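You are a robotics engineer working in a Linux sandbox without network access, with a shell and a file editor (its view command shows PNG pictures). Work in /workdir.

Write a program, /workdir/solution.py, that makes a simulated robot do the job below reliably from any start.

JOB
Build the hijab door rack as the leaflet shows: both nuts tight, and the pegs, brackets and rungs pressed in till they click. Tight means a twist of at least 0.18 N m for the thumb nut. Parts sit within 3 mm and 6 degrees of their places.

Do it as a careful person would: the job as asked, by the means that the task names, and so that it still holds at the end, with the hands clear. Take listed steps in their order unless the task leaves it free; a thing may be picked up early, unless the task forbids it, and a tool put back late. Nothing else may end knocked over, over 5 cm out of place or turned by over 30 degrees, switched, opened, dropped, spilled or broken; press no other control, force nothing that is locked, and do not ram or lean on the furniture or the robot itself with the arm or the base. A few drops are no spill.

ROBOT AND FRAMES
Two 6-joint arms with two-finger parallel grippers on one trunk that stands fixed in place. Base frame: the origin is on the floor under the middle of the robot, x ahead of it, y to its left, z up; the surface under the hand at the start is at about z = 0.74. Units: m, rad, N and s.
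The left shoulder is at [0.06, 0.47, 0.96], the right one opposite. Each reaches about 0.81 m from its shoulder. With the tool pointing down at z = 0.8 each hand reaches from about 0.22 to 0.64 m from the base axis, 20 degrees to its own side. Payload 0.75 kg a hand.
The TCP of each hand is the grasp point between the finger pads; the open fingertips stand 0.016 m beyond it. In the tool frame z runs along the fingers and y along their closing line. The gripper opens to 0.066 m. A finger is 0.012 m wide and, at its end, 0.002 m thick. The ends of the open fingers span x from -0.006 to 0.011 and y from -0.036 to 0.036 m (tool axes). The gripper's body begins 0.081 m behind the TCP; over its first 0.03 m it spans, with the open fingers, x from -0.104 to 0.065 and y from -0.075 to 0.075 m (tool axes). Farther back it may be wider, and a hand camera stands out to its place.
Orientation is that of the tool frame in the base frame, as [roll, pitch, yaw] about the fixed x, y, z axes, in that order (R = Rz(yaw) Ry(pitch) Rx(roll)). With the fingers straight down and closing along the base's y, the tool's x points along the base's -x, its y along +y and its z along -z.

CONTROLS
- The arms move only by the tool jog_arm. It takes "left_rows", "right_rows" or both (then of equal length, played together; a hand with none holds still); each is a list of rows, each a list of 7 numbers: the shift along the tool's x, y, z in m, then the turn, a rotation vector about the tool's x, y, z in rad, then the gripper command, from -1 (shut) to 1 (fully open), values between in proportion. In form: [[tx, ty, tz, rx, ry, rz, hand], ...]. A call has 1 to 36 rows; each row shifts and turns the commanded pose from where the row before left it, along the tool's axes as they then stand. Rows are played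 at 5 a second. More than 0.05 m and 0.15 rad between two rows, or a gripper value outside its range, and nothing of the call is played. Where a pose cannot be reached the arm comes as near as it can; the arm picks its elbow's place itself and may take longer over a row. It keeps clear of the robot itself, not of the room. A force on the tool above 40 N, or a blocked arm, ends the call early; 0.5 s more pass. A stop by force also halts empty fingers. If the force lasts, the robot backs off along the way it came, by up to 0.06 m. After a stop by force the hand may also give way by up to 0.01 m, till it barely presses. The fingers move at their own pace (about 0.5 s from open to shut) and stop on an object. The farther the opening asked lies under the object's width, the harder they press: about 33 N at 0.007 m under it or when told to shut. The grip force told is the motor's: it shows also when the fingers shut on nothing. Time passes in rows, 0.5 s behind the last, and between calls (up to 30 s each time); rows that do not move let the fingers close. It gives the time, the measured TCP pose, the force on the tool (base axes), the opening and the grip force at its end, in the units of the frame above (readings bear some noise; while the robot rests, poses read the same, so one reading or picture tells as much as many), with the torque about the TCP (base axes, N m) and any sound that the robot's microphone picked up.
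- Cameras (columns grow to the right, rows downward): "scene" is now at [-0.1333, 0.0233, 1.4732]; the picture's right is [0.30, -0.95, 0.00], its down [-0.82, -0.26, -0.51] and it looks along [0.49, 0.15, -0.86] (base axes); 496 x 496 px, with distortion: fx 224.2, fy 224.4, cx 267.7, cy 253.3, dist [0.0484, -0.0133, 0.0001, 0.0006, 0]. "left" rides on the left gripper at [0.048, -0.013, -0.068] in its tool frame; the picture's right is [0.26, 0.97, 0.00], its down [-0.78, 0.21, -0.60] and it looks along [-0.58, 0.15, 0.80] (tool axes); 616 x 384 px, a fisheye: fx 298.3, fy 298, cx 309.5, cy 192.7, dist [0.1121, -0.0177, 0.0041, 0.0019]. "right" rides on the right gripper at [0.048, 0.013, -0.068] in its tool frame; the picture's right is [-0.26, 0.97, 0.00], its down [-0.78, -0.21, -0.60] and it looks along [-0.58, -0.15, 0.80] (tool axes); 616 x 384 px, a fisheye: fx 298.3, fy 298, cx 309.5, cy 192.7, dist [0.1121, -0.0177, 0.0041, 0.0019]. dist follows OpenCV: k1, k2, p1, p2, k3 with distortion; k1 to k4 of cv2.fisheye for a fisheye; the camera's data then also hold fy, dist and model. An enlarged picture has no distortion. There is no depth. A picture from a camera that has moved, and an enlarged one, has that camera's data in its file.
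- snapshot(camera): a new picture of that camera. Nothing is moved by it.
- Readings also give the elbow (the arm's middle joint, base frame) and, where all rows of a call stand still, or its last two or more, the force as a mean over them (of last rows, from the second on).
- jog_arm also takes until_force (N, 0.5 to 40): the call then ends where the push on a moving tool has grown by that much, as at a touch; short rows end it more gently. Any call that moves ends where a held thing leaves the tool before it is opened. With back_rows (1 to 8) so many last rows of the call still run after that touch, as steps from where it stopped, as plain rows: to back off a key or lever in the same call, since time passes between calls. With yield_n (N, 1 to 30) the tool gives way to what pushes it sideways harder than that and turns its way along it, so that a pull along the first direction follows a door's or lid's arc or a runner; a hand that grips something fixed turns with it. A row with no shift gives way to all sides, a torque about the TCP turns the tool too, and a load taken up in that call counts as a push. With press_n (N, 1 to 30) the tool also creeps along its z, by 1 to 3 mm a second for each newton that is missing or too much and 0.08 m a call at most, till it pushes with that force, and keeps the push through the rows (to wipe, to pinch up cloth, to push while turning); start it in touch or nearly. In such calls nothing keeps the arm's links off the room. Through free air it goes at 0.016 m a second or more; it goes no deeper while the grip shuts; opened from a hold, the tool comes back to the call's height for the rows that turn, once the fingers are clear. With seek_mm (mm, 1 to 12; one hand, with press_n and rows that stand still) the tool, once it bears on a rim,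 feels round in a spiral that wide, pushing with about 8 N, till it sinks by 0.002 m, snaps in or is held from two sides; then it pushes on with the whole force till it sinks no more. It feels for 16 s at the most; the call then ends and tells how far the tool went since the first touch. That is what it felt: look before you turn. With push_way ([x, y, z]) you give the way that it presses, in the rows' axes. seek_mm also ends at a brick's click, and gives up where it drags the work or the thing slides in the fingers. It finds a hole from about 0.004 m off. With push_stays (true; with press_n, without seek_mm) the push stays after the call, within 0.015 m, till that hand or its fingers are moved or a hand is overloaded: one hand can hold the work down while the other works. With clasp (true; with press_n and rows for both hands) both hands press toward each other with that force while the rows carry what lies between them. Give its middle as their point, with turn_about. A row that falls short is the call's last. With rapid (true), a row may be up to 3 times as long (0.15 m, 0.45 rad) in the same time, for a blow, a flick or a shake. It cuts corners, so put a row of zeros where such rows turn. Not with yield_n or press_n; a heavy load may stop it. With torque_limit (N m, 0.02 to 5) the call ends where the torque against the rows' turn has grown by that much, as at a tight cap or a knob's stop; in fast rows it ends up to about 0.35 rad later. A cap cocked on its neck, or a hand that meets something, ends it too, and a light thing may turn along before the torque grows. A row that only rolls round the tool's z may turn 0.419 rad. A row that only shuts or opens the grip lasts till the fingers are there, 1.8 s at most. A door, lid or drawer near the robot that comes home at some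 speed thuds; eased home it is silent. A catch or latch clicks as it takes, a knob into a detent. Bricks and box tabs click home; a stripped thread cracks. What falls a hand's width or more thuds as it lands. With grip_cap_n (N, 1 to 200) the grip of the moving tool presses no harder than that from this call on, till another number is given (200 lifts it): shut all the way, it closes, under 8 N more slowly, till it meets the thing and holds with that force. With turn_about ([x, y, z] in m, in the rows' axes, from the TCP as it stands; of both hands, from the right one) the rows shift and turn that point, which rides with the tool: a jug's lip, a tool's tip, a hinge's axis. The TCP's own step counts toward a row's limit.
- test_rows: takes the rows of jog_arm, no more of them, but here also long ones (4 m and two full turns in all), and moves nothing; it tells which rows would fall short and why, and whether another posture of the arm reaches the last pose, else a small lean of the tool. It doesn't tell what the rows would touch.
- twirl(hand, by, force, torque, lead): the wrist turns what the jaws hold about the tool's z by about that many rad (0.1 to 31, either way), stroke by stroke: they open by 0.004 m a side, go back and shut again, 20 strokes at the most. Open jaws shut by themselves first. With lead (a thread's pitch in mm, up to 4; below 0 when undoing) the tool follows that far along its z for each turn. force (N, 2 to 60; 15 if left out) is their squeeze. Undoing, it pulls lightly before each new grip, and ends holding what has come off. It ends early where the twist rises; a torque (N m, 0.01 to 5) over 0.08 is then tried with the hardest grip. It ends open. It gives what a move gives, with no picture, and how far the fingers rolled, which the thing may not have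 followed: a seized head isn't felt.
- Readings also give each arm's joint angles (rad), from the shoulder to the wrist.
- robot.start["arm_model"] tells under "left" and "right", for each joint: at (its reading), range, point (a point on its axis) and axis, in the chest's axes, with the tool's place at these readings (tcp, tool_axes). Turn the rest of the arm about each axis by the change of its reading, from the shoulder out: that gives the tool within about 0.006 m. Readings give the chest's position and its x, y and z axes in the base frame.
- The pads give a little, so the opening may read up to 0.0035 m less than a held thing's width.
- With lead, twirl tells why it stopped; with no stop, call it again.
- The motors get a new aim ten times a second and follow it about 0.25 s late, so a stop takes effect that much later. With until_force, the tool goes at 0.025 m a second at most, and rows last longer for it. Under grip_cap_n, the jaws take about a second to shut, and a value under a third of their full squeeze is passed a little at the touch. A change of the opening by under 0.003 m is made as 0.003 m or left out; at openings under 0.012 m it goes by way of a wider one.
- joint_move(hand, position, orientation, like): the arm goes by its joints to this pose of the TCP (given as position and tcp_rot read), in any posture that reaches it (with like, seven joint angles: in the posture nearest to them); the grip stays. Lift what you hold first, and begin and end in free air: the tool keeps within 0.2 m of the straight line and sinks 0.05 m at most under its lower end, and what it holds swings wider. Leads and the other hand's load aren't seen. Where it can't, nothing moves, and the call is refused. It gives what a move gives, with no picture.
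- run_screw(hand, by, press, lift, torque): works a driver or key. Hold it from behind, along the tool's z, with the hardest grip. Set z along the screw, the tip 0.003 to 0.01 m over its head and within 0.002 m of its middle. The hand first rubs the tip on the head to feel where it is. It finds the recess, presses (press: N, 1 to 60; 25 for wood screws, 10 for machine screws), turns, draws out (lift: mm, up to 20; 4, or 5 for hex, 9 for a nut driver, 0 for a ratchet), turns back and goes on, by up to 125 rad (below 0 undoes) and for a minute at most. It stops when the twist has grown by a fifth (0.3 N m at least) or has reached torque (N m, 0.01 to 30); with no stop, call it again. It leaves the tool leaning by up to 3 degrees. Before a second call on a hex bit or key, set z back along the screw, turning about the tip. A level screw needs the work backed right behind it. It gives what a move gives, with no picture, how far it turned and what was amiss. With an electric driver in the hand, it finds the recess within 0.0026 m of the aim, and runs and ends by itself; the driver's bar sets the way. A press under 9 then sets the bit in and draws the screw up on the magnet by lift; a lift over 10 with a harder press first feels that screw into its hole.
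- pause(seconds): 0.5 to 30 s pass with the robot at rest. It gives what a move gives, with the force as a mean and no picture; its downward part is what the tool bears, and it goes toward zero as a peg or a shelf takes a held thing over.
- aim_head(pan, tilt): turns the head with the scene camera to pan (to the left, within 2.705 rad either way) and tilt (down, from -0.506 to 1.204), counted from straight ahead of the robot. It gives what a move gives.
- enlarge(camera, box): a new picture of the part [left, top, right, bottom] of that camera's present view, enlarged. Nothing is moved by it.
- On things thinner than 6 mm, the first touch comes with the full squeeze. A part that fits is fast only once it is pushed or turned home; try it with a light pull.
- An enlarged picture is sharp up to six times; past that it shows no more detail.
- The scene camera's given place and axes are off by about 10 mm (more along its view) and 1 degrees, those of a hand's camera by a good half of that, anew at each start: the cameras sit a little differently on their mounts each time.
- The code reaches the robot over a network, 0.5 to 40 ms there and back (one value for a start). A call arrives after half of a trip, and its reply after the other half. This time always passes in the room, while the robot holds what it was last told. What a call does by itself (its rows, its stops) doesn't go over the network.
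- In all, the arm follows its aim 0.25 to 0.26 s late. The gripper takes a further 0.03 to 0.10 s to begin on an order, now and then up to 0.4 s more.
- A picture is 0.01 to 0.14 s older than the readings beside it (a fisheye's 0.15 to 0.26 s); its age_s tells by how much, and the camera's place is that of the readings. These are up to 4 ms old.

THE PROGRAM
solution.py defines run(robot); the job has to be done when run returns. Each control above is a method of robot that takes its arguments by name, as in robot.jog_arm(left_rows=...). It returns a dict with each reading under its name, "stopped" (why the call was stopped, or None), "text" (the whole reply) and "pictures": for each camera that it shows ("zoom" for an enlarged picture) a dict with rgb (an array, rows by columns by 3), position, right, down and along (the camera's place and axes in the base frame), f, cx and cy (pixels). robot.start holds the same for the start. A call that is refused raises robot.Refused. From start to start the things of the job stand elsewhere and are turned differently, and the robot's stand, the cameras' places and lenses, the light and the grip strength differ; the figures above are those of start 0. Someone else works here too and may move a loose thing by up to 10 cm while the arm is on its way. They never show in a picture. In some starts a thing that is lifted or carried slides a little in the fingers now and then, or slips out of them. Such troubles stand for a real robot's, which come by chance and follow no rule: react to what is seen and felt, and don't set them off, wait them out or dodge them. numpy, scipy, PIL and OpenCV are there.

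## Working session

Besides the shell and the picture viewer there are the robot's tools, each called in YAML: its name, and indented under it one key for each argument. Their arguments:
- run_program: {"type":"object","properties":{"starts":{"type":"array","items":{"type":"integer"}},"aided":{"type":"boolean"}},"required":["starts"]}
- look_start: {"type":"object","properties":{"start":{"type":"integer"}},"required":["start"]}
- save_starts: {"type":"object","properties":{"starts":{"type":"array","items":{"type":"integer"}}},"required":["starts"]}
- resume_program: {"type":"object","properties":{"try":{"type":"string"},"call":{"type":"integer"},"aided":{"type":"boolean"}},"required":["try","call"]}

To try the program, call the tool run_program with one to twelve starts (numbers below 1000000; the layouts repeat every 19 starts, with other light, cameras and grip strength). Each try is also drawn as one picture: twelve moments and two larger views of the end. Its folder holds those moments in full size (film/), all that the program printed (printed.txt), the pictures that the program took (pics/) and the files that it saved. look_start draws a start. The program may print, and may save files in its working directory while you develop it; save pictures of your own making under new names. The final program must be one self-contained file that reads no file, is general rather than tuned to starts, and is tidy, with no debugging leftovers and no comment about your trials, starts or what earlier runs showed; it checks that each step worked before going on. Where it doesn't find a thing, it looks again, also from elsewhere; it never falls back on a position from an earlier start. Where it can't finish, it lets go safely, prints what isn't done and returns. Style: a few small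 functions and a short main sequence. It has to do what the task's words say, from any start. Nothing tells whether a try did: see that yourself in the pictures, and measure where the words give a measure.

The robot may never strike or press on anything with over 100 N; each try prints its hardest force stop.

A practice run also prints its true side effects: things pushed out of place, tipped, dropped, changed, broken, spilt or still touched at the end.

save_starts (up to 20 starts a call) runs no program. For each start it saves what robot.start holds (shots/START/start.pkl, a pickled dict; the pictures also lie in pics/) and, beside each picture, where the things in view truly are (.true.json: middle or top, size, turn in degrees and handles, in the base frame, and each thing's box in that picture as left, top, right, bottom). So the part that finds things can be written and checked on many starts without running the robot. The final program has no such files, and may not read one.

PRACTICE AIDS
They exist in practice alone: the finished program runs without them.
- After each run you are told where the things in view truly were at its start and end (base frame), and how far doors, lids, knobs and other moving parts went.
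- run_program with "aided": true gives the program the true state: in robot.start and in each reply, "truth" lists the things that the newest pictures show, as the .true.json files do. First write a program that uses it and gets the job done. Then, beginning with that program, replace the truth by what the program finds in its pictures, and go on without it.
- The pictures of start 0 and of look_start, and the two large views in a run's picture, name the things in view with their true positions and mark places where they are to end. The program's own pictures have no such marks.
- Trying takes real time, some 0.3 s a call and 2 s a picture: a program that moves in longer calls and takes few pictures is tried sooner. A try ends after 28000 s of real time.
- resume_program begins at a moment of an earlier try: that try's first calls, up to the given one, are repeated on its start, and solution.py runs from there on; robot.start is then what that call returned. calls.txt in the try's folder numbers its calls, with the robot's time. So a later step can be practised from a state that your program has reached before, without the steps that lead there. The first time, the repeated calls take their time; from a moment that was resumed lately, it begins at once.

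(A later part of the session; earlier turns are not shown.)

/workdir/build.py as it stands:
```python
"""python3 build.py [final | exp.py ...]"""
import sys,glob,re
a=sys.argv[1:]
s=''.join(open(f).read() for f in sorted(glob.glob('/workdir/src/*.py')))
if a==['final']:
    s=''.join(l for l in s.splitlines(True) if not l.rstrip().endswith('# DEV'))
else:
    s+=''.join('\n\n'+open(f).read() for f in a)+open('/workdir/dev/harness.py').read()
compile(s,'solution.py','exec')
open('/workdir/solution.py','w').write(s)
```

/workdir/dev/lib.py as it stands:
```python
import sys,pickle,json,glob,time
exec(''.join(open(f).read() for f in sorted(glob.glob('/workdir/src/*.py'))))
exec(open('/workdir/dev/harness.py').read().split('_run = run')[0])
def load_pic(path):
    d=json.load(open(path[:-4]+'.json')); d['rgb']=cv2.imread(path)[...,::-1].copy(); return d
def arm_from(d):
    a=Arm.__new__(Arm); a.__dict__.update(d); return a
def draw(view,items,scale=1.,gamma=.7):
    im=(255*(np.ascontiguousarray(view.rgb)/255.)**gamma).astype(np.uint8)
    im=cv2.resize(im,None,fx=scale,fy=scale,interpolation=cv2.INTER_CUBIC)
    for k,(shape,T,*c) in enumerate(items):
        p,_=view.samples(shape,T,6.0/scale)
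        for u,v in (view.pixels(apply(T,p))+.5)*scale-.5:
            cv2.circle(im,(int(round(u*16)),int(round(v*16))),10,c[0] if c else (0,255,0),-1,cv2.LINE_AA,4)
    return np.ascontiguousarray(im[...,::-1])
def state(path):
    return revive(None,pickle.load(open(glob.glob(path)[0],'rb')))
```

View /workdir/runs/051_start116/film.png

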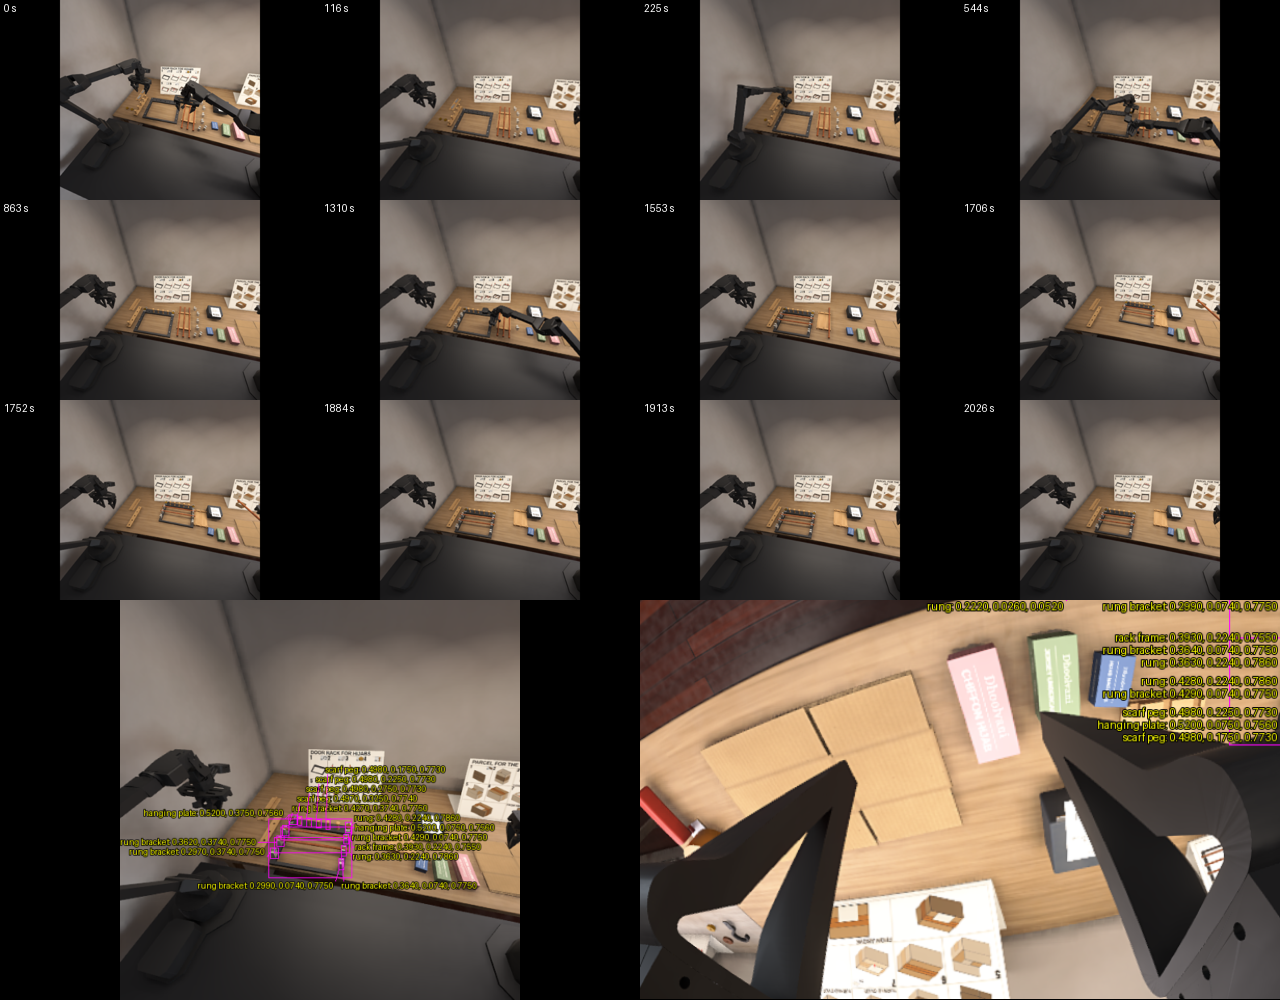

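```bash
cd /workdir && awk '$2>1540' runs/051_start116/calls.txt | awk '{printf "%s:%s:%s ", $1,int($2),substr($4,1,5)}' | fold -w 220 | head -40; echo; ls runs/051_start116/pics | grep png | awk -F_ '$1>1240' | sort -n | tr '\n' ' '; cat dev/mont.py
```

```text
1278:1540:jog_a 1279:1541:jog_a 1280:1542:jog_a 1281:1543:jog_a 1282:1544:jog_a 1283:1545:pause 1284:1545:snaps 1285:1551:jog_a 1286:1552:joint 1287:1553:aim_h 1288:1553:snaps 1289:1553:enlar 1290:1553:enlar 1291:1553:en
lar 1292:1562:jog_a 1293:1563:pause 1294:1563:snaps 1295:1564:jog_a 1296:1565:jog_a 1297:1565:jog_a 1298:1566:jog_a 1299:1567:jog_a 1300:1568:jog_a 1301:1569:jog_a 1302:1569:jog_a 1303:1570:jog_a 1304:1571:jog_a 1305:157
2:jog_a 1306:1573:jog_a 1307:1574:jog_a 1308:1577:jog_a 1309:1578:pause 1310:1579:jog_a 1311:1580:joint 1312:1582:joint 1313:1583:pause 1314:1584:jog_a 1315:1584:jog_a 1316:1585:joint 1317:1586:joint 1318:1587:aim_h 1319
:1587:snaps 1320:1587:enlar 1321:1587:enlar 1322:1587:enlar 1323:1590:aim_h 1324:1590:snaps 1325:1590:enlar 1326:1590:enlar 1327:1590:enlar 1328:1613:jog_a 1329:1614:pause 1330:1614:snaps 1331:1621:jog_a 1332:1622:joint 
1333:1623:aim_h 1334:1623:snaps 1335:1623:enlar 1336:1623:enlar 1337:1623:enlar 1338:1632:jog_a 1339:1633:pause 1340:1633:snaps 1341:1634:jog_a 1342:1635:jog_a 1343:1636:jog_a 1344:1636:jog_a 1345:1637:jog_a 1346:1638:jo
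g_a 1347:1640:jog_a 1348:1649:jog_a 1349:1650:pause 1350:1650:snaps 1351:1652:jog_a 1352:1653:jog_a 1353:1654:jog_a 1354:1655:jog_a 1355:1656:jog_a 1356:1656:jog_a 1357:1657:jog_a 1358:1658:jog_a 1359:1659:jog_a 1360:166
0:pause 1361:1660:snaps 1362:1661:pause 1363:1663:jog_a 1364:1664:joint 1365:1666:joint 1366:1667:pause 1367:1668:jog_a 1368:1668:jog_a 1369:1669:joint 1370:1670:joint 1371:1671:aim_h 1372:1671:snaps 1373:1671:enlar 1374
:1671:enlar 1375:1671:enlar 1376:1674:aim_h 1377:1674:snaps 1378:1674:enlar 1379:1674:enlar 1380:1675:enlar 1381:1687:jog_a 1382:1688:pause 1383:1688:snaps 1384:1689:jog_a 1385:1690:jog_a 1386:1691:jog_a 1387:1691:jog_a 
1388:1692:jog_a 1389:1693:jog_a 1390:1694:jog_a 1391:1694:jog_a 1392:1695:jog_a 1393:1696:pause 1394:1698:jog_a 1395:1698:joint 1396:1700:joint 1397:1701:pause 1398:1702:jog_a 1399:1703:jog_a 1400:1704:joint 1401:1705:jo
int 1402:1706:aim_h 1403:1706:snaps 1404:1706:enlar 1405:1706:enlar 1406:1706:enlar 1407:1709:aim_h 1408:1709:snaps 1409:1709:enlar 1410:1709:enlar 1411:1709:enlar 1412:1718:jog_a 1413:1719:pause 1414:1719:snaps 1415:172
0:pause 1416:1721:jog_a 1417:1722:joint 1418:1724:joint 1419:1725:pause 1420:1726:jog_a 1421:1727:jog_a 1422:1727:joint 1423:1728:joint 1424:1729:aim_h 1425:1729:snaps 1426:1729:enlar 1427:1729:enlar 1428:1729:enlar 1429
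:1732:aim_h 1430:1732:snaps 1431:1732:enlar 1432:1732:enlar 1433:1732:enlar 1434:1741:jog_a 1435:1742:pause 1436:1742:snaps 1437:1743:pause 1438:1744:jog_a 1439:1745:joint 1440:1747:joint 1441:1748:pause 1442:1749:jog_a 
1443:1749:jog_a 1444:1750:joint 1445:1751:joint 1446:1752:aim_h 1447:1752:snaps 1448:1752:enlar 1449:1752:enlar 1450:1752:enlar 1451:1763:jog_a 1452:1764:pause 1453:1764:snaps 1454:1765:jog_a 1455:1765:jog_a 1456:1766:jo
g_a 1457:1767:jog_a 1458:1768:jog_a 1459:1768:jog_a 1460:1769:jog_a 1461:1771:jog_a 1462:1771:jog_a 1463:1778:jog_a 1464:1779:joint 1465:1785:jog_a 1466:1786:pause 1467:1786:snaps 1468:1787:jog_a 1469:1788:jog_a 1470:178
9:jog_a 1471:1789:jog_a 1472:1790:jog_a 1473:1791:jog_a 1474:1792:jog_a 1475:1794:jog_a 1476:1795:jog_a 1477:1801:jog_a 1478:1801:joint 1479:1802:aim_h 1480:1802:snaps 1481:1802:enlar 1482:1802:enlar 1483:1802:enlar 1484
:1810:jog_a 1485:1811:pause 1486:1811:snaps 1487:1813:jog_a 1488:1813:jog_a 1489:1814:jog_a 1490:1815:jog_a 1491:1816:jog_a 1492:1816:jog_a 1493:1817:jog_a 1494:1819:jog_a 1495:1820:jog_a 1496:1821:jog_a 1497:1827:jog_a 
1498:1828:joint 1499:1829:aim_h 1500:1829:snaps 1501:1829:enlar 1502:1829:enlar 1503:1829:enlar 1504:1836:jog_a 1505:1837:pause 1506:1837:snaps 1507:1839:jog_a 1508:1839:jog_a 1509:1840:jog_a 1510:1841:jog_a 1511:1842:jo
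g_a 1512:1843:jog_a 1513:1844:jog_a 1514:1845:jog_a 1515:1846:jog_a 1516:1852:jog_a 1517:1853:joint 1518:1854:aim_h 1519:1854:snaps 1520:1854:enlar 1521:1854:enlar 1522:1854:enlar 1523:1864:jog_a 1524:1865:pause 1525:186
5:snaps 1526:1866:jog_a 1527:1867:jog_a 1528:1867:jog_a 1529:1868:jog_a 1530:1869:jog_a 1531:1870:jog_a 1532:1874:jog_a 1533:1875:jog_a 1534:1876:jog_a 1535:1882:jog_a 1536:1883:joint 1537:1884:aim_h 1538:1884:snaps 1539
:1884:enlar 1540:1884:enlar 1541:1884:enlar 1542:1887:aim_h 1543:1887:snaps 1544:1887:enlar 1545:1887:enlar 1546:1887:enlar 1547:1896:jog_a 1548:1897:pause 1549:1897:snaps 1550:1898:pause 1551:1900:jog_a 1552:1901:jog_a 
1553:1902:joint 1554:1904:joint 1555:1905:pause 1556:1905:jog_a 1557:1906:jog_a 1558:1907:joint 1559:1908:joint 1560:1909:aim_h 1561:1909:snaps 1562:1909:enlar 1563:1909:enlar 1564:1909:enlar 1565:1912:aim_h 1566:1912:sn
aps 1567:1912:enlar 1568:1912:enlar 1569:1912:enlar 1570:1933:jog_a 1571:1934:pause 1572:1934:snaps 1573:1937:jog_a 1574:1939:pause 1575:1939:snaps 1576:1942:jog_a 1577:1943:pause 1578:1943:snaps 1579:1951:jog_a 1580:195
2:pause 1581:1952:snaps 1582:1961:jog_a 1583:1962:joint 1584:1963:aim_h 1585:1963:snaps 1586:1963:enlar 1587:1963:enlar 1588:1963:enlar 1589:1972:jog_a 1590:1973:pause 1591:1973:snaps 1592:1975:pause 1593:1976:jog_a 1594
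:1977:jog_a 1595:1977:joint 1596:1980:joint 1597:1981:pause 1598:1982:jog_a 1599:1982:jog_a 1600:1983:joint 1601:1984:joint 1602:1985:aim_h 1603:1985:snaps 1604:1985:enlar 1605:1985:enlar 1606:1985:enlar 1607:1988:aim_h 
1608:1988:snaps 1609:1988:enlar 1610:1988:enlar 1611:1988:enlar 1612:1997:jog_a 1613:1998:pause 1614:1998:snaps 1615:1999:jog_a 1616:2000:jog_a 1617:2001:jog_a 1618:2001:jog_a 1619:2002:jog_a 1620:2003:jog_a 1621:2004:jo
g_a 1622:2005:jog_a 1623:2005:jog_a 1624:2006:jog_a 1625:2007:jog_a 1626:2008:jog_a 1627:2009:pause 1628:2010:jog_a 1629:2011:joint 1630:2013:joint 1631:2014:pause 1632:2016:jog_a 1633:2016:jog_a 1634:2017:joint 1635:201
8:joint 1636:2019:pause 1637:2019:jog_a 1638:2020:joint 1639:2021:joint 1640:2022:pause 1641:2023:jog_a 1642:2024:jog_a 1643:2024:joint 1644:2025:joint 
1259_left.png 1264_left.png 1279_left.png 1284_scene.png 1285_zoom.png 1286_zoom.png 1287_zoom.png 1290_left.png 1306_left.png 1323_left.png 1328_left.png 1342_left.png 1347_scene.png 1348_zoom.png 1349_zoom.png 1350_zoom.png 1353_right.png 1378_scene.png 1379_zoom.png 1380_zoom.png 1381_zoom.png 1383_scene.png 1384_zoom.png 1385_zoom.png 1386_zoom.png 1389_right.png 1393_scene.png 1394_zoom.png 1395_zoom.png 1396_zoom.png 1399_right.png 1409_right.png 1420_right.png 1431_scene.png 1432_zoom.png 1433_zoom.png 1434_zoom.png 1436_scene.png 1437_zoom.png 1438_zoom.png 1439_zoom.png 1442_right.png 1462_scene.png 1463_zoom.png 1464_zoom.png 1465_zoom.png 1467_scene.png 1468_zoom.png 1469_zoom.png 1470_zoom.png 1473_right.png 1484_scene.png 1485_zoom.png 1486_zoom.png 1487_zoom.png 1489_scene.png 1490_zoom.png 1491_zoom.png 1492_zoom.png 1495_right.png 1506_scene.png 1507_zoom.png 1508_zoom.png 1509_zoom.png 1512_right.png 1526_left.png 1539_scene.png 1540_zoom.png 1541_zoom.png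 1542_zoom.png 1545_left.png 1559_scene.png 1560_zoom.png 1561_zoom.png 1562_zoom.png 1565_left.png 1578_scene.png 1579_zoom.png 1580_zoom.png 1581_zoom.png 1584_left.png 1597_scene.png 1598_zoom.png 1599_zoom.png 1600_zoom.png 1602_scene.png 1603_zoom.png 1604_zoom.png 1605_zoom.png 1608_right.png 1620_scene.png 1621_zoom.png 1622_zoom.png 1623_zoom.png 1625_scene.png 1626_zoom.png 1627_zoom.png 1628_zoom.png 1631_left.png 1634_left.png 1637_left.png 1640_left.png 1644_scene.png 1645_zoom.png 1646_zoom.png 1647_zoom.png 1650_left.png 1662_scene.png 1663_zoom.png 1664_zoom.png 1665_zoom.png 1667_scene.png 1668_zoom.png 1669_zoom.png 1670_zoom.png 1673_left.png import sys
from PIL import Image, ImageDraw
def mont(files,out,cols=3,scale=1.0):
    ims=[Image.open(f).convert('RGB') for f in files]
    ims=[m.resize((int(m.width*scale),int(m.height*scale)),Image.LANCZOS) for m in ims]
    W=max(m.width for m in ims);H=max(m.height for m in ims)
    rows=(len(ims)+cols-1)//cols
    M=Image.new('RGB',(W*min(cols,len(ims)),H*rows))
    for i,m in enumerate(ims):
        ImageDraw.Draw(m).text((3,3),files[i].split('/')[-1],fill=(255,255,0))
        M.paste(m,((i%cols)*W,(i//cols)*H))
    M.save(out)
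if __name__=='__main__':
    mont(sys.argv[4:],sys.argv[1],int(sys.argv[2]),float(sys.argv[3]))
```

```bash
cd /workdir/runs/051_start116/pics && python3 ../../../dev/mont.py /tmp/a.png 3 0.85 1342_left.png 1353_right.png 1389_right.png 1399_right.png 1409_right.png 1420_right.png 1442_right.png 1473_right.png 1512_right.png && python3 -c "
from PIL import Image; print(Image.open('1348_zoom.png').size)" && python3 ../../../dev/mont.py /tmp/b.png 3 0.62 1348_zoom.png 1350_zoom.png 1381_zoom.png 1432_zoom.png 1434_zoom.png 1540_zoom.png
```

```text
(496, 496)
```

View /tmp/a.png

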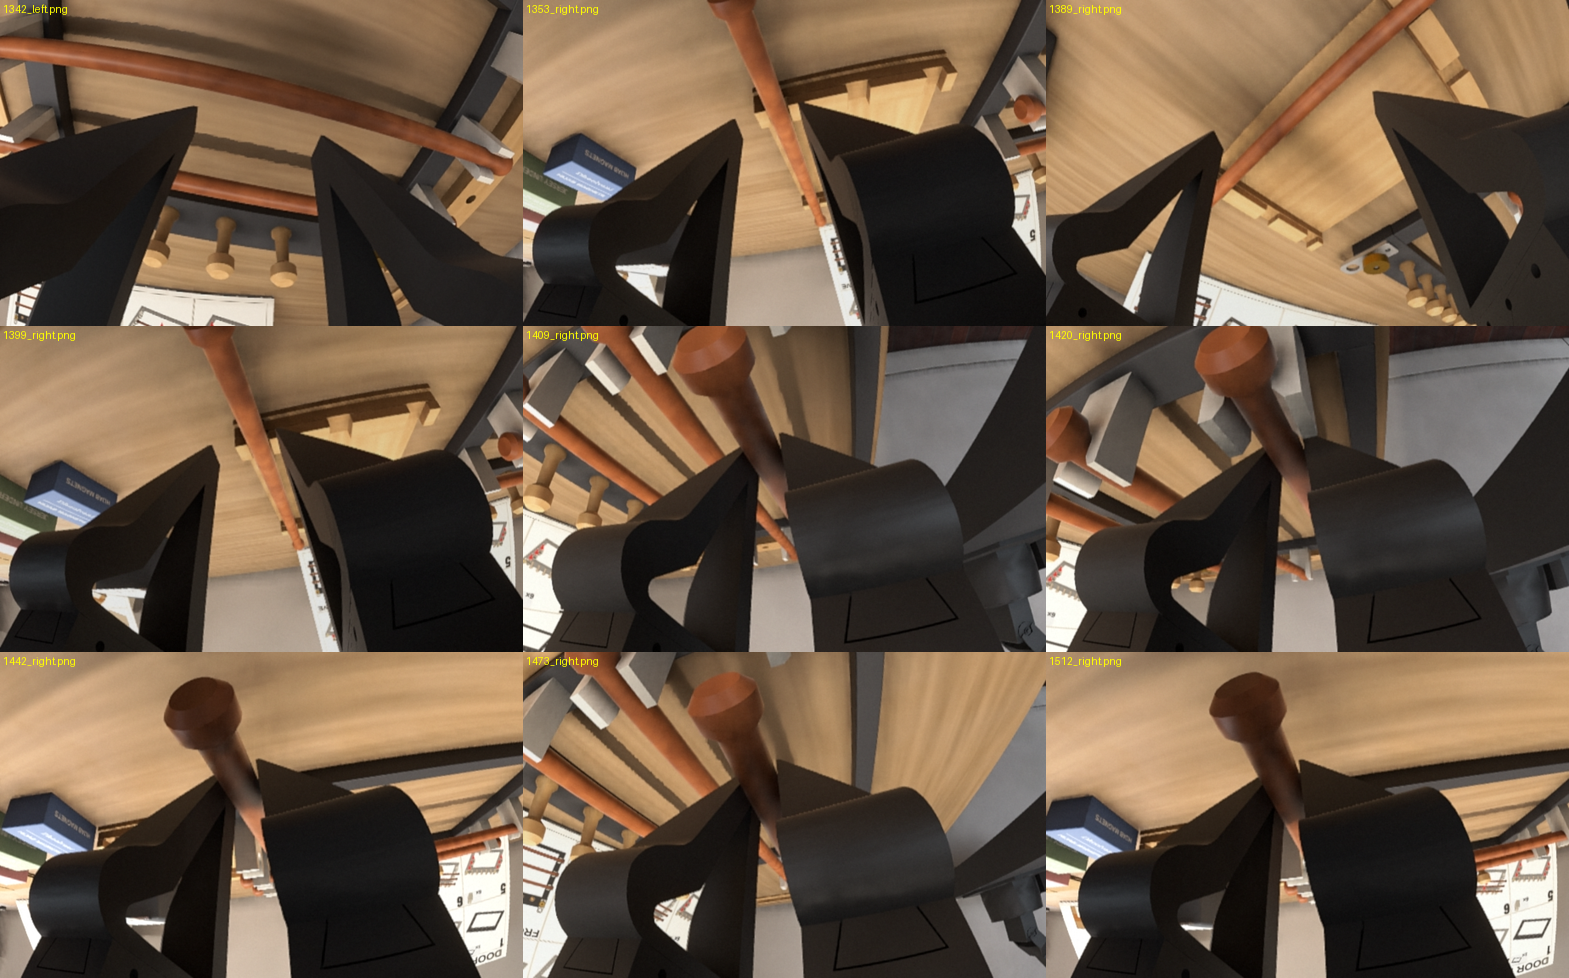

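View /tmp/b.png

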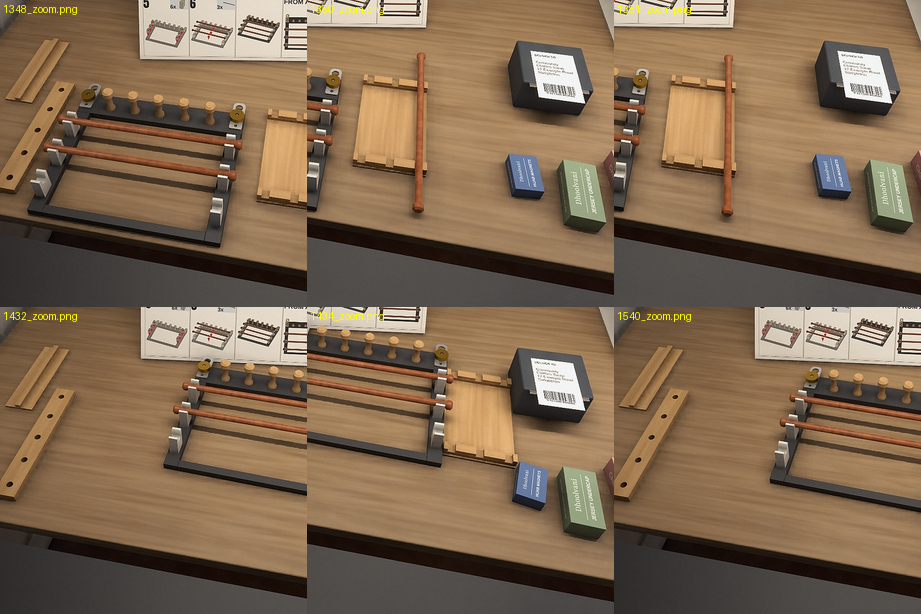

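```bash
cd /workdir && for d in runs/04[268]_start* runs/050_start*; do s=${d##*start}; echo -n "$s(L$((s%19))): "; grep -E "FETCH rung|STAGE rung" $d/notes.txt | awk '{printf "%s:%s ", substr($4,1,1), $5}'; echo; done | sort -t L -k2 -n | column -c 200; python3 dev/mock.py 2 2>&1 | tail -3 | cut -c1-600; sed -n 1,200p dev/mock.py
```

```text
2 29s [0.39 0.25] [0.39 0.23] ok plL0/0 plL1/10 SR3/25 brL0/0 SR3/25 brL0/0 SR3/25 brL0/5 brL4/30 brR3/15 brR2/10 ruL2/10 ruL4/15 ruR7/20
exec(open('/workdir/dev/lib.py').read())
class Rb:
    class Refused(Exception): pass
class V:
    blinds=[]; camera=np.eye(4)
show=lambda *a,**k:None; save=lambda *a:None
def call(self,control,**o):
    self.reply.update(stopped=None,text='',time_s=0.,ft_torque=[0,0,.5 if getattr(self,'slow',0) else .07],contact_force=[0,0,0])
    if hasattr(self,'plan'): self.q=self.plan
    if self.opening>0: self.gap=self.was=self.opening
    elif self.gap==self.was: self.gap=(.061 if self.was==OPEN and sys._getframe(3).f_code.co_name=="take" else .05) if self.was==OPEN else .026 if self.was==.042 else self.was-SLACK
    self.slow=1
Arm.call=call
def bear(self,forces,point):
    if B.load and forces[0][2]<-3: self.line(up(self.goal,-.002))
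Arm.bear=bear
def press(self,t): self.snaps+=1
Arm.press=press
def look(self): v=V(); v.blinds=[]; return v
Arm.look=look
def locate(view,shape,T,pivot,spread,**k): return (pivot if sys._getframe(1).f_code.co_name=='inspect' else T),1.
def survey(b): b.use(None)
def find_missing(*a): pass
def sight_rungs(b,v): pass
def persist(b,step,*d): return step(b,*d)
for s in map(int,sys.argv[1:]):
    r=Rb(); r.start=pickle.load(open(f'/workdir/shots/{s}/start.pkl','rb')); th={}; _NOTES.clear(); t0=time.time()
    for f in glob.glob(f'/workdir/shots/{s}/pics/*.true.json'):
        for t in json.load(open(f))['things']: th[(t['name'],tuple(t['centre']))]=t
    g=lambda n,dz=0:[shift(*t['centre'][:2],t['foot_top_z'][0]+dz)@spin(t['yaw']*DEG) for t in th.values() if t['name']==n]
    B=Bench(r); B.frame=g('rack frame')[0]; B.edge=.215 if s==15 else .25; B.clutter=np.array([[.39,-.27,.76]])
    P=sorted(g('scarf peg',.011),key=lambda T:T[0,3]); P.append(pose((P[3]-P[2])[:3,3])@P[3])
    B.loose=[Part(PLATE,T) for T in g('hanging plate')]+[Part(PEG,T) for T in P]+[Part(BRACKET,T) for T in g('rung bracket')]+[Part(RUNG,T) for T in g('rung',.009)]+[Part(NUT,shift(x,y,TABLE)) for x,y in((.3,.55),(.36,.52))]
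    for a in (B.left,B.right): a.was=0; a.travel(PARK[a.hand])
    try: draw_frame(B); A=B.frame[:2,3]; [install(B,n) for n in range(18)]; end='ok'
    except Trouble as e: end='TROUBLE '+str(e)+' '+str([f.name for f in _tb.extract_tb(e.__traceback__)][3:])
    w=[l.split() for l in _NOTES if 'FETCH' in l or 'STAGE' in l]
    print(s,f'{time.time()-t0:.0f}s',A,B.frame[:2,3],end,' '.join(f'{"S" if l[1]=="STAGE" else l[2][:2]}{l[3][0].upper()}{float(l[4]):.0f}/{float(l[-1]):.0f}' for l in w if l[2]!='nut' and (l[2]!='peg' or float(l[4])>3)),flush=True)
    if end!="ok" and len(sys.argv)<3:
        for kind,T in B.loose:
            if kind is STEPS[len(B.fitted)][0]:
                for arm in (B.left,B.right):
                    c=choose(arm,kind.grips,[T@kind.turns],B.dots(T),100); st=min(arm.strain(T@kind.turns@g).min() for g,_ in kind.grips)
                    print('    ',kind.name,T[:2,3],round(heading(T)/DEG),arm.hand,'bound',round(st,1),c and (round(c.strain,1),round(np.arccos(-c.grip[2,2])/DEG),round(c.opening/MM)))
                    if not c and st<40:
                        for g,o in kind.grips:
                            for S in T@kind.turns:
                                W=S@g
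                                if arm.strain(W[None])[0]<25:
                                    q=arm.unchain(W,arm.rest); near=apply(inv(W),B.dots(T))
                                    print('       ',apply(g,[0,0,.012])/MM,round(np.arccos(-g[2,2])/DEG),round(arm.strain(W[None])[0],1),q,arm.reaches(W),[(round((apply(W,s.corners)[:,2].min()-TABLE)/MM),round(s.depth(near).min()/MM)) for s in BODY.solids+finger_shape(o).solids])bash: column: command not found
grep: runs/042_start64/notes.txt: No such file or directory
```

```bash
cd /workdir && for d in runs/04[268]_start* runs/050_start*; do s=${d##*start}; [ -f $d/notes.txt ] || continue; echo -n "L$((s%19)) $s: "; grep -E "FETCH rung|STAGE rung" $d/notes.txt | awk '{printf "%s:%s ", substr($4,1,1), $5}'; echo; done | sort -t L -k2 -n | paste - - - ; cat /tmp/m1.txt /tmp/m2.txt | awk '{printf "%s: %s %s %s\n",$1,$(NF-2),$(NF-1),$NF}' | paste - - -
```

```text
L0 76: l:3.08 l:7.34 r:6.02 	L0 95: l:2.92 l:7.07 r:4.87 	L1 77: l:2.26 l:5.04 r:6.33 
L1 96: l:2.30 l:4.83 r:6.23 	L2 59: l:1.58 l:3.86 r:7.71 l:1.13 l:0.60 	L2 78: 
L2 97: l:1.53 l:3.64 r:6.94 	L3 60: l:3.92 l:7.98 r:5.63 	L3 79: l:3.85 l:7.43 r:5.94 
L3 98: l:3.93 l:7.84 r:6.08 	L4 61: l:6.41 r:8.52 r:6.62 	L4 80: l:6.51 r:8.41 r:6.62 
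L4 99: l:6.47 r:8.68 r:6.67 	L5 100: l:2.47 l:5.46 r:6.95 	L5 62: l:2.47 l:5.86 r:6.63 
L5 81: l:2.56 l:6.02 r:6.69 	L6 101: l:2.07 l:5.55 r:6.16 	L6 63: l:2.01 l:5.30 r:6.03 
L6 82: l:2.08 l:5.26 r:6.34 	L7 102: l:2.10 l:4.84 r:5.18 	L7 83: l:2.08 l:4.83 r:5.43 
L8 103: l:1.57 l:3.40 r:7.18 	L8 65: l:1.56 l:3.35 r:6.99 	L8 84: 
L9 104: l:3.31 l:7.55 r:5.58 	L9 85: l:3.26 l:7.55 r:5.51 	L10 105: l:2.53 l:6.08 r:5.25 
L10 86: l:2.55 l:6.24 r:4.90 	L11 106: l:2.46 l:5.41 r:6.28 	L11 87: l:2.44 l:5.35 r:6.60 
L12 107: l:3.69 l:8.12 r:6.51 	L12 88: l:4.06 l:8.58 r:6.65 	L13 108: l:2.36 l:5.24 r:5.82 
L13 70: l:2.51 l:5.56 r:6.30 	L13 89: l:2.46 l:5.81 r:5.83 	L14 109: l:2.52 l:5.52 r:5.56 
L14 90: l:2.55 l:5.72 r:5.66 	L15 110: l:4.83 r:4.58 r:3.12 	L15 72: l:4.88 r:4.69 r:3.17 
L15 91: l:4.76 r:4.65 r:3.14 	L16 111: l:2.09 l:4.61 r:6.77 	L16 73: l:2.04 l:4.67 r:6.15 
L16 92: 	L17 74: l:2.48 l:4.72 r:5.47 	L17 93: l:2.30 l:5.01 r:6.13 
L18 75: l:2.47 l:6.58 r:6.24 	L18 94: l:2.49 l:6.38 r:5.82 	
0: ruL3/10 ruL7/25 ruR5/25	1: ruL2/15 ruL5/20 ruR6/30	2: ruL2/10 ruL4/15 ruR7/20
3: ruL4/20 ruL8/20 ruR6/30	4: ruL6/25 ruR8/25 ruR7/20	5: ruL3/15 ruL6/25 ruR6/30
6: ruL2/15 ruL6/20 ruR6/30	7: ruL2/10 ruL5/20 ruR5/30	8: ruL2/10 ruL3/15 ruR7/20
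9: ruL3/10 ruL7/25 ruR5/30	10: ruL2/15 ruL6/25 ruR5/25	11: ruL2/15 ruL5/20 ruR6/30
12: ruL4/15 ruL8/30 ruR6/30	13: ruL3/15 ruL6/25 ruR6/30	14: ruL3/15 ruL6/25 ruR6/30
15: ruL5/20 ruR4/25 ruR3/15	16: ruL2/15 ruL6/20 ruR6/30	17: ruL2/15 ruL5/20 ruR7/20
18: ruL3/15 ruL7/25 ruR6/30		
```

```bash
cd /workdir && python3 build.py && grep -A22 "FETCH rung right" runs/04*_start59/notes.txt | cut -c1-170 | head -40; for d in runs/04[268]_start* runs/050_start*; do s=${d##*start}; [ -f $d/notes.txt ] || continue; echo -n "L$((s%19)) $s: "; sed -n '/FETCH rung right/,$p' $d/notes.txt | grep -E "held rung|locate|in\?" | grep -v locate | head -3 | awk '{gsub(/[\[\]]/,""); if ($2=="held") printf "m%s p%s | ",$4,$9; else printf "z%s",$5}'; echo; done | sort -t L -k2 -n | paste - - -
```

```text
[1220] FETCH rung right 7.71 [ 0.47 -0.07  0.76] [0.31 0.25 0.79] 25.00
[1223]   locate 0.65 229 [ 0.01 -0.26  0.02  0.   -0.01  0.06]
[1228]   land 2.34 [-1.15 -0.04 -0.34]
[1230] gripped 10.50 12.00 [-0.07 -0.55  1.57  0.13 -0.17 -0.29]
[1234]   locate 0.78 32 [-0.29 -0.33 -0.69 -0.07 -0.58 -0.48]
[1234] held rung 0.63 [-0.33 -0.33 -0.68 -0.07 -0.58 -0.48]
[1234]   locate 0.81 250 [-0.09  0.17 -0.95  0.14 -0.25 -0.09]
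[1237]   land -0.04 [0.92 1.   8.04]
[1240]   land 0.61 [1.28 0.62 7.39]
[1244]   land 2.17 [0.19 0.37 2.83]
[1246]   feel 10.17 [-2.11  0.63  0.04]
[1247] TRY rung 0 1.25
[1249]   locate 0.65 31 [ 0.93 -0.19  2.08 -0.32 -1.48 -2.15]
[1249]   locate 0.68 35 [ 1.03 -0.37  2.47 -0.32 -6.12 -4.06]
[1249] held rung 0.59 [ 0.6  -0.39  2.54 -0.32 -6.12 -4.06]
[1249]   locate 0.81 365 [ 0.96 -0.48 -0.67  0.13 -0.12  0.21]
[1249]   in? [ 0.01  8.3  10.78]
[1253]   locate 0.69 38 [ 0.29 -0.13  1.31  0.06 -1.19  0.64]
[1253] held rung 0.65 [ 0.21 -0.13  1.32  0.06 -1.19  0.64]
[1253]   locate 0.80 288 [-0.61  0.07 -0.58  0.19 -0.28 -0.14]
[1255]   land 3.46 [-1.03  2.35  7.54]
[1259]   land 3.60 [-0.03 -0.26  1.4 ]
[1261]   feel 11.64 [-1.88 -1.32  4.87]
L0 76: m0.76 p0.11 | m0.74 p-0.21 | z1.36	L0 95: m0.72 p-0.98 | m0.66 p0.66 | z-1.91	L1 77: m0.72 p-0.88 | m0.77 p-0.51 | z0.48
L1 96: m0.88 p-1.69 | m0.89 p-1.57 | z-0.06	L2 59: m0.63 p-0.58 | m0.59 p-6.12 | z10.78	L2 78: 
L2 97: m0.72 p1.16 | m0.74 p-2.27 | z6.18	L3 60: m0.64 p-0.98 | m0.71 p1.28 | z-5.7	L3 79: m0.68 p0.28 | m0.78 p-3.69 | z2.9
L3 98: m0.76 p-0.67 | m0.81 p-1.81 | z2.22	L4 61: m0.73 p-0.2 | m0.80 p-2.87 | z4.66	L4 80: m0.87 p-0.34 | m0.81 p-1.78 | z3.8
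L4 99: m0.75 p0.65 | m0.68 p-3.55 | z7.36	L5 100: m0.65 p0.32 | m0.73 p-0.16 | z0.86	L5 62: m0.59 p0.79 | m0.58 p-0.54 | z-2.92
L5 81: m0.86 p0.93 | m0.75 p-1.1 | z2.43	L6 101: m0.63 p-1.14 | m0.58 p-1.78 | z0.82	L6 63: m0.82 p-1.08 | m0.84 p0.25 | z-0.09
L6 82: m0.69 p-1.36 | m0.79 p-0.01 | z-0.95	L7 102: m0.80 p1.9 | m0.95 p-0.54 | z0.2	L7 83: m0.91 p0.23 | m0.82 p-2.06 | z2.32
L8 103: m0.82 p1.57 | m0.78 p-1.14 | z3.12	L8 65: m0.92 p1.17 | m0.69 p-0.89 | z1.53	L8 84: 
L9 104: m0.92 p-0.42 | m0.89 p-2.93 | z4.62	L9 85: m0.82 p0.41 | m0.79 p0.07 | z-1.42	L10 105: m0.72 p0.22 | m0.85 p-1.06 | z1.62
L10 86: m0.77 p-0.87 | m0.75 p-1.04 | z-0.08	L11 106: m0.63 p-2.5 | m0.75 p-2.32 | z1.96	L11 87: m0.58 p-4.59 | m0.64 p-2.4 | z0.44
L12 107: m0.87 p-0.38 | m0.75 p-1.07 | z1.89	L12 88: m0.84 p-0.75 | m0.65 p-3.67 | z4.36	L13 108: m0.76 p0.76 | m0.77 p-0.46 | z0.76
L13 70: m0.76 p0.4 | m0.71 p-2.06 | z2.23	L13 89: m0.72 p-0.7 | m0.75 p-0.63 | z2.11	L14 109: m0.93 p-0.91 | m0.92 p-1.34 | z1.36
L14 90: m0.83 p0.25 | m0.80 p-1.29 | z1.48	L15 110: m0.74 p0.48 | m0.78 p1.17 | z-0.77	L15 72: m0.74 p-0.34 | m0.83 p0.1 | z-2.44
L15 91: m0.75 p-1.16 | m0.78 p-2.29 | z3.56	L16 111: m0.75 p1.57 | m0.64 p-0.8 | z1.42	L16 73: m0.67 p-0.59 | m0.75 p0.44 | z0.04
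L16 92: 	L17 74: m0.70 p0.74 | m0.71 p-0.85 | z-1.49	L17 93: m0.77 p-0.26 | m0.80 p-0.71 | z1.8
L18 75: m0.80 p-0.59 | m0.77 p0.72 | z-0.65	L18 94: m0.78 p0.42 | m0.77 p-0.9 | z0.64	
```

run_program:
  starts: [116,135]

```text
start 116: the program ran to its end; ended at 1580 s after 1278 calls; force stops 0; side effects: none; picture: runs/052_start116/film.png
truly, at the start (base frame, m): rack frame middle [0.441, 0.232, 0.755], turned -87.0 degrees; hanging plate middle [0.539, 0.539, 0.755], turned -90.0 degrees; hanging plate middle [0.637, 0.539, 0.755], turned -90.0 degrees; rung bracket middle [0.331, -0.17, 0.761], turned -114.0 degrees; rung bracket middle [0.39, -0.148, 0.761], turned -64.0 degrees; rung bracket middle [0.313, -0.125, 0.761], turned -103.0 degrees; rung bracket middle [0.464, -0.152, 0.761], turned -77.0 degrees; rung bracket middle [0.552, -0.158, 0.761], turned -63.0 degrees; rung bracket middle [0.62, -0.131, 0.761], turned -51.0 degrees; rung middle [0.453, 0.018, 0.759], turned 1.0 degrees; rung middle [0.454, -0.03, 0.759], turned 1.0 degrees; rung middle [0.455, -0.078, 0.759], turned 1.0 degrees; scarf peg middle [0.323, 0.461, 0.773], turned 90.0 degrees; scarf peg middle [0.377, 0.461, 0.773], turned 90.0 degrees; scarf peg middle [0.431, 0.46, 0.773], turned 90.0 degrees; scarf peg middle [0.485, 0.46, 0.773], turned 90.0 degrees
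truly, at the end (base frame, m): rack frame middle [0.395, 0.239, 0.755], turned -90.0 degrees; hanging plate middle [0.521, 0.39, 0.756], turned -90.0 degrees; hanging plate middle [0.522, 0.088, 0.756], turned -91.0 degrees; rung bracket middle [0.365, 0.089, 0.775], turned -90.0 degrees; rung bracket middle [0.3, 0.088, 0.775], turned -90.0 degrees; rung bracket middle [0.429, 0.389, 0.775], turned -88.0 degrees; rung bracket middle [0.43, 0.089, 0.775], turned -89.0 degrees; rung bracket middle [0.299, 0.388, 0.775], turned 90.0 degrees; rung bracket middle [0.364, 0.389, 0.775], turned 90.0 degrees; rung middle [0.43, 0.239, 0.786], turned -90.0 degrees; rung middle [0.365, 0.239, 0.786], turned -90.0 degrees; rung middle [0.3, 0.238, 0.786], turned 90.0 degrees; scarf peg middle [0.499, 0.339, 0.774], turned 61.0 degrees; scarf peg middle [0.499, 0.289, 0.773], turned 59.0 degrees; scarf peg middle [0.5, 0.239, 0.774], turned 60.0 degrees; scarf peg middle [0.5, 0.189, 0.773], turned 61.0 degrees

start 135: the program ran to its end; ended at 1632 s after 1336 calls; force stops 0; side effects: none; picture: runs/052_start135/film.png
truly, at the start (base frame, m): rack frame middle [0.441, 0.232, 0.755], turned -87.0 degrees; hanging plate middle [0.539, 0.539, 0.755], turned -90.0 degrees; hanging plate middle [0.637, 0.539, 0.755], turned -90.0 degrees; rung bracket middle [0.331, -0.17, 0.761], turned -114.0 degrees; rung bracket middle [0.39, -0.148, 0.761], turned -64.0 degrees; rung bracket middle [0.313, -0.125, 0.761], turned -103.0 degrees; rung bracket middle [0.464, -0.152, 0.761], turned -77.0 degrees; rung bracket middle [0.552, -0.158, 0.761], turned -63.0 degrees; rung bracket middle [0.62, -0.131, 0.761], turned -51.0 degrees; rung middle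 [0.453, 0.018, 0.759], turned 1.0 degrees; rung middle [0.454, -0.03, 0.759], turned 1.0 degrees; rung middle [0.455, -0.078, 0.759], turned 1.0 degrees; scarf peg middle [0.323, 0.461, 0.773], turned 90.0 degrees; scarf peg middle [0.377, 0.461, 0.773], turned 90.0 degrees; scarf peg middle [0.431, 0.46, 0.773], turned 90.0 degrees; scarf peg middle [0.485, 0.46, 0.773], turned 90.0 degrees
truly, at the end (base frame, m): rack frame middle [0.39, 0.238, 0.755], turned -89.0 degrees; hanging plate middle [0.515, 0.39, 0.756], turned -90.0 degrees; hanging plate middle [0.52, 0.09, 0.756], turned -89.0 degrees; rung bracket middle [0.362, 0.088, 0.775], turned -89.0 degrees; rung bracket middle [0.297, 0.087, 0.775], turned -89.0 degrees; rung bracket middle [0.423, 0.389, 0.775], turned -90.0 degrees; rung bracket middle [0.427, 0.089, 0.775], turned -89.0 degrees; rung bracket middle [0.293, 0.387, 0.775], turned 91.0 degrees; rung bracket middle [0.358, 0.388, 0.775], turned 91.0 degrees; rung middle [0.425, 0.239, 0.786], turned -89.0 degrees; rung middle [0.36, 0.238, 0.786], turned -89.0 degrees; rung middle [0.295, 0.237, 0.786], turned 91.0 degrees; scarf peg middle [0.494, 0.34, 0.773], turned 60.0 degrees; scarf peg middle [0.494, 0.29, 0.774], turned 62.0 degrees; scarf peg middle [0.495, 0.24, 0.773], turned 60.0 degrees; scarf peg middle [0.496, 0.19, 0.774], turned 61.0 degrees
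```

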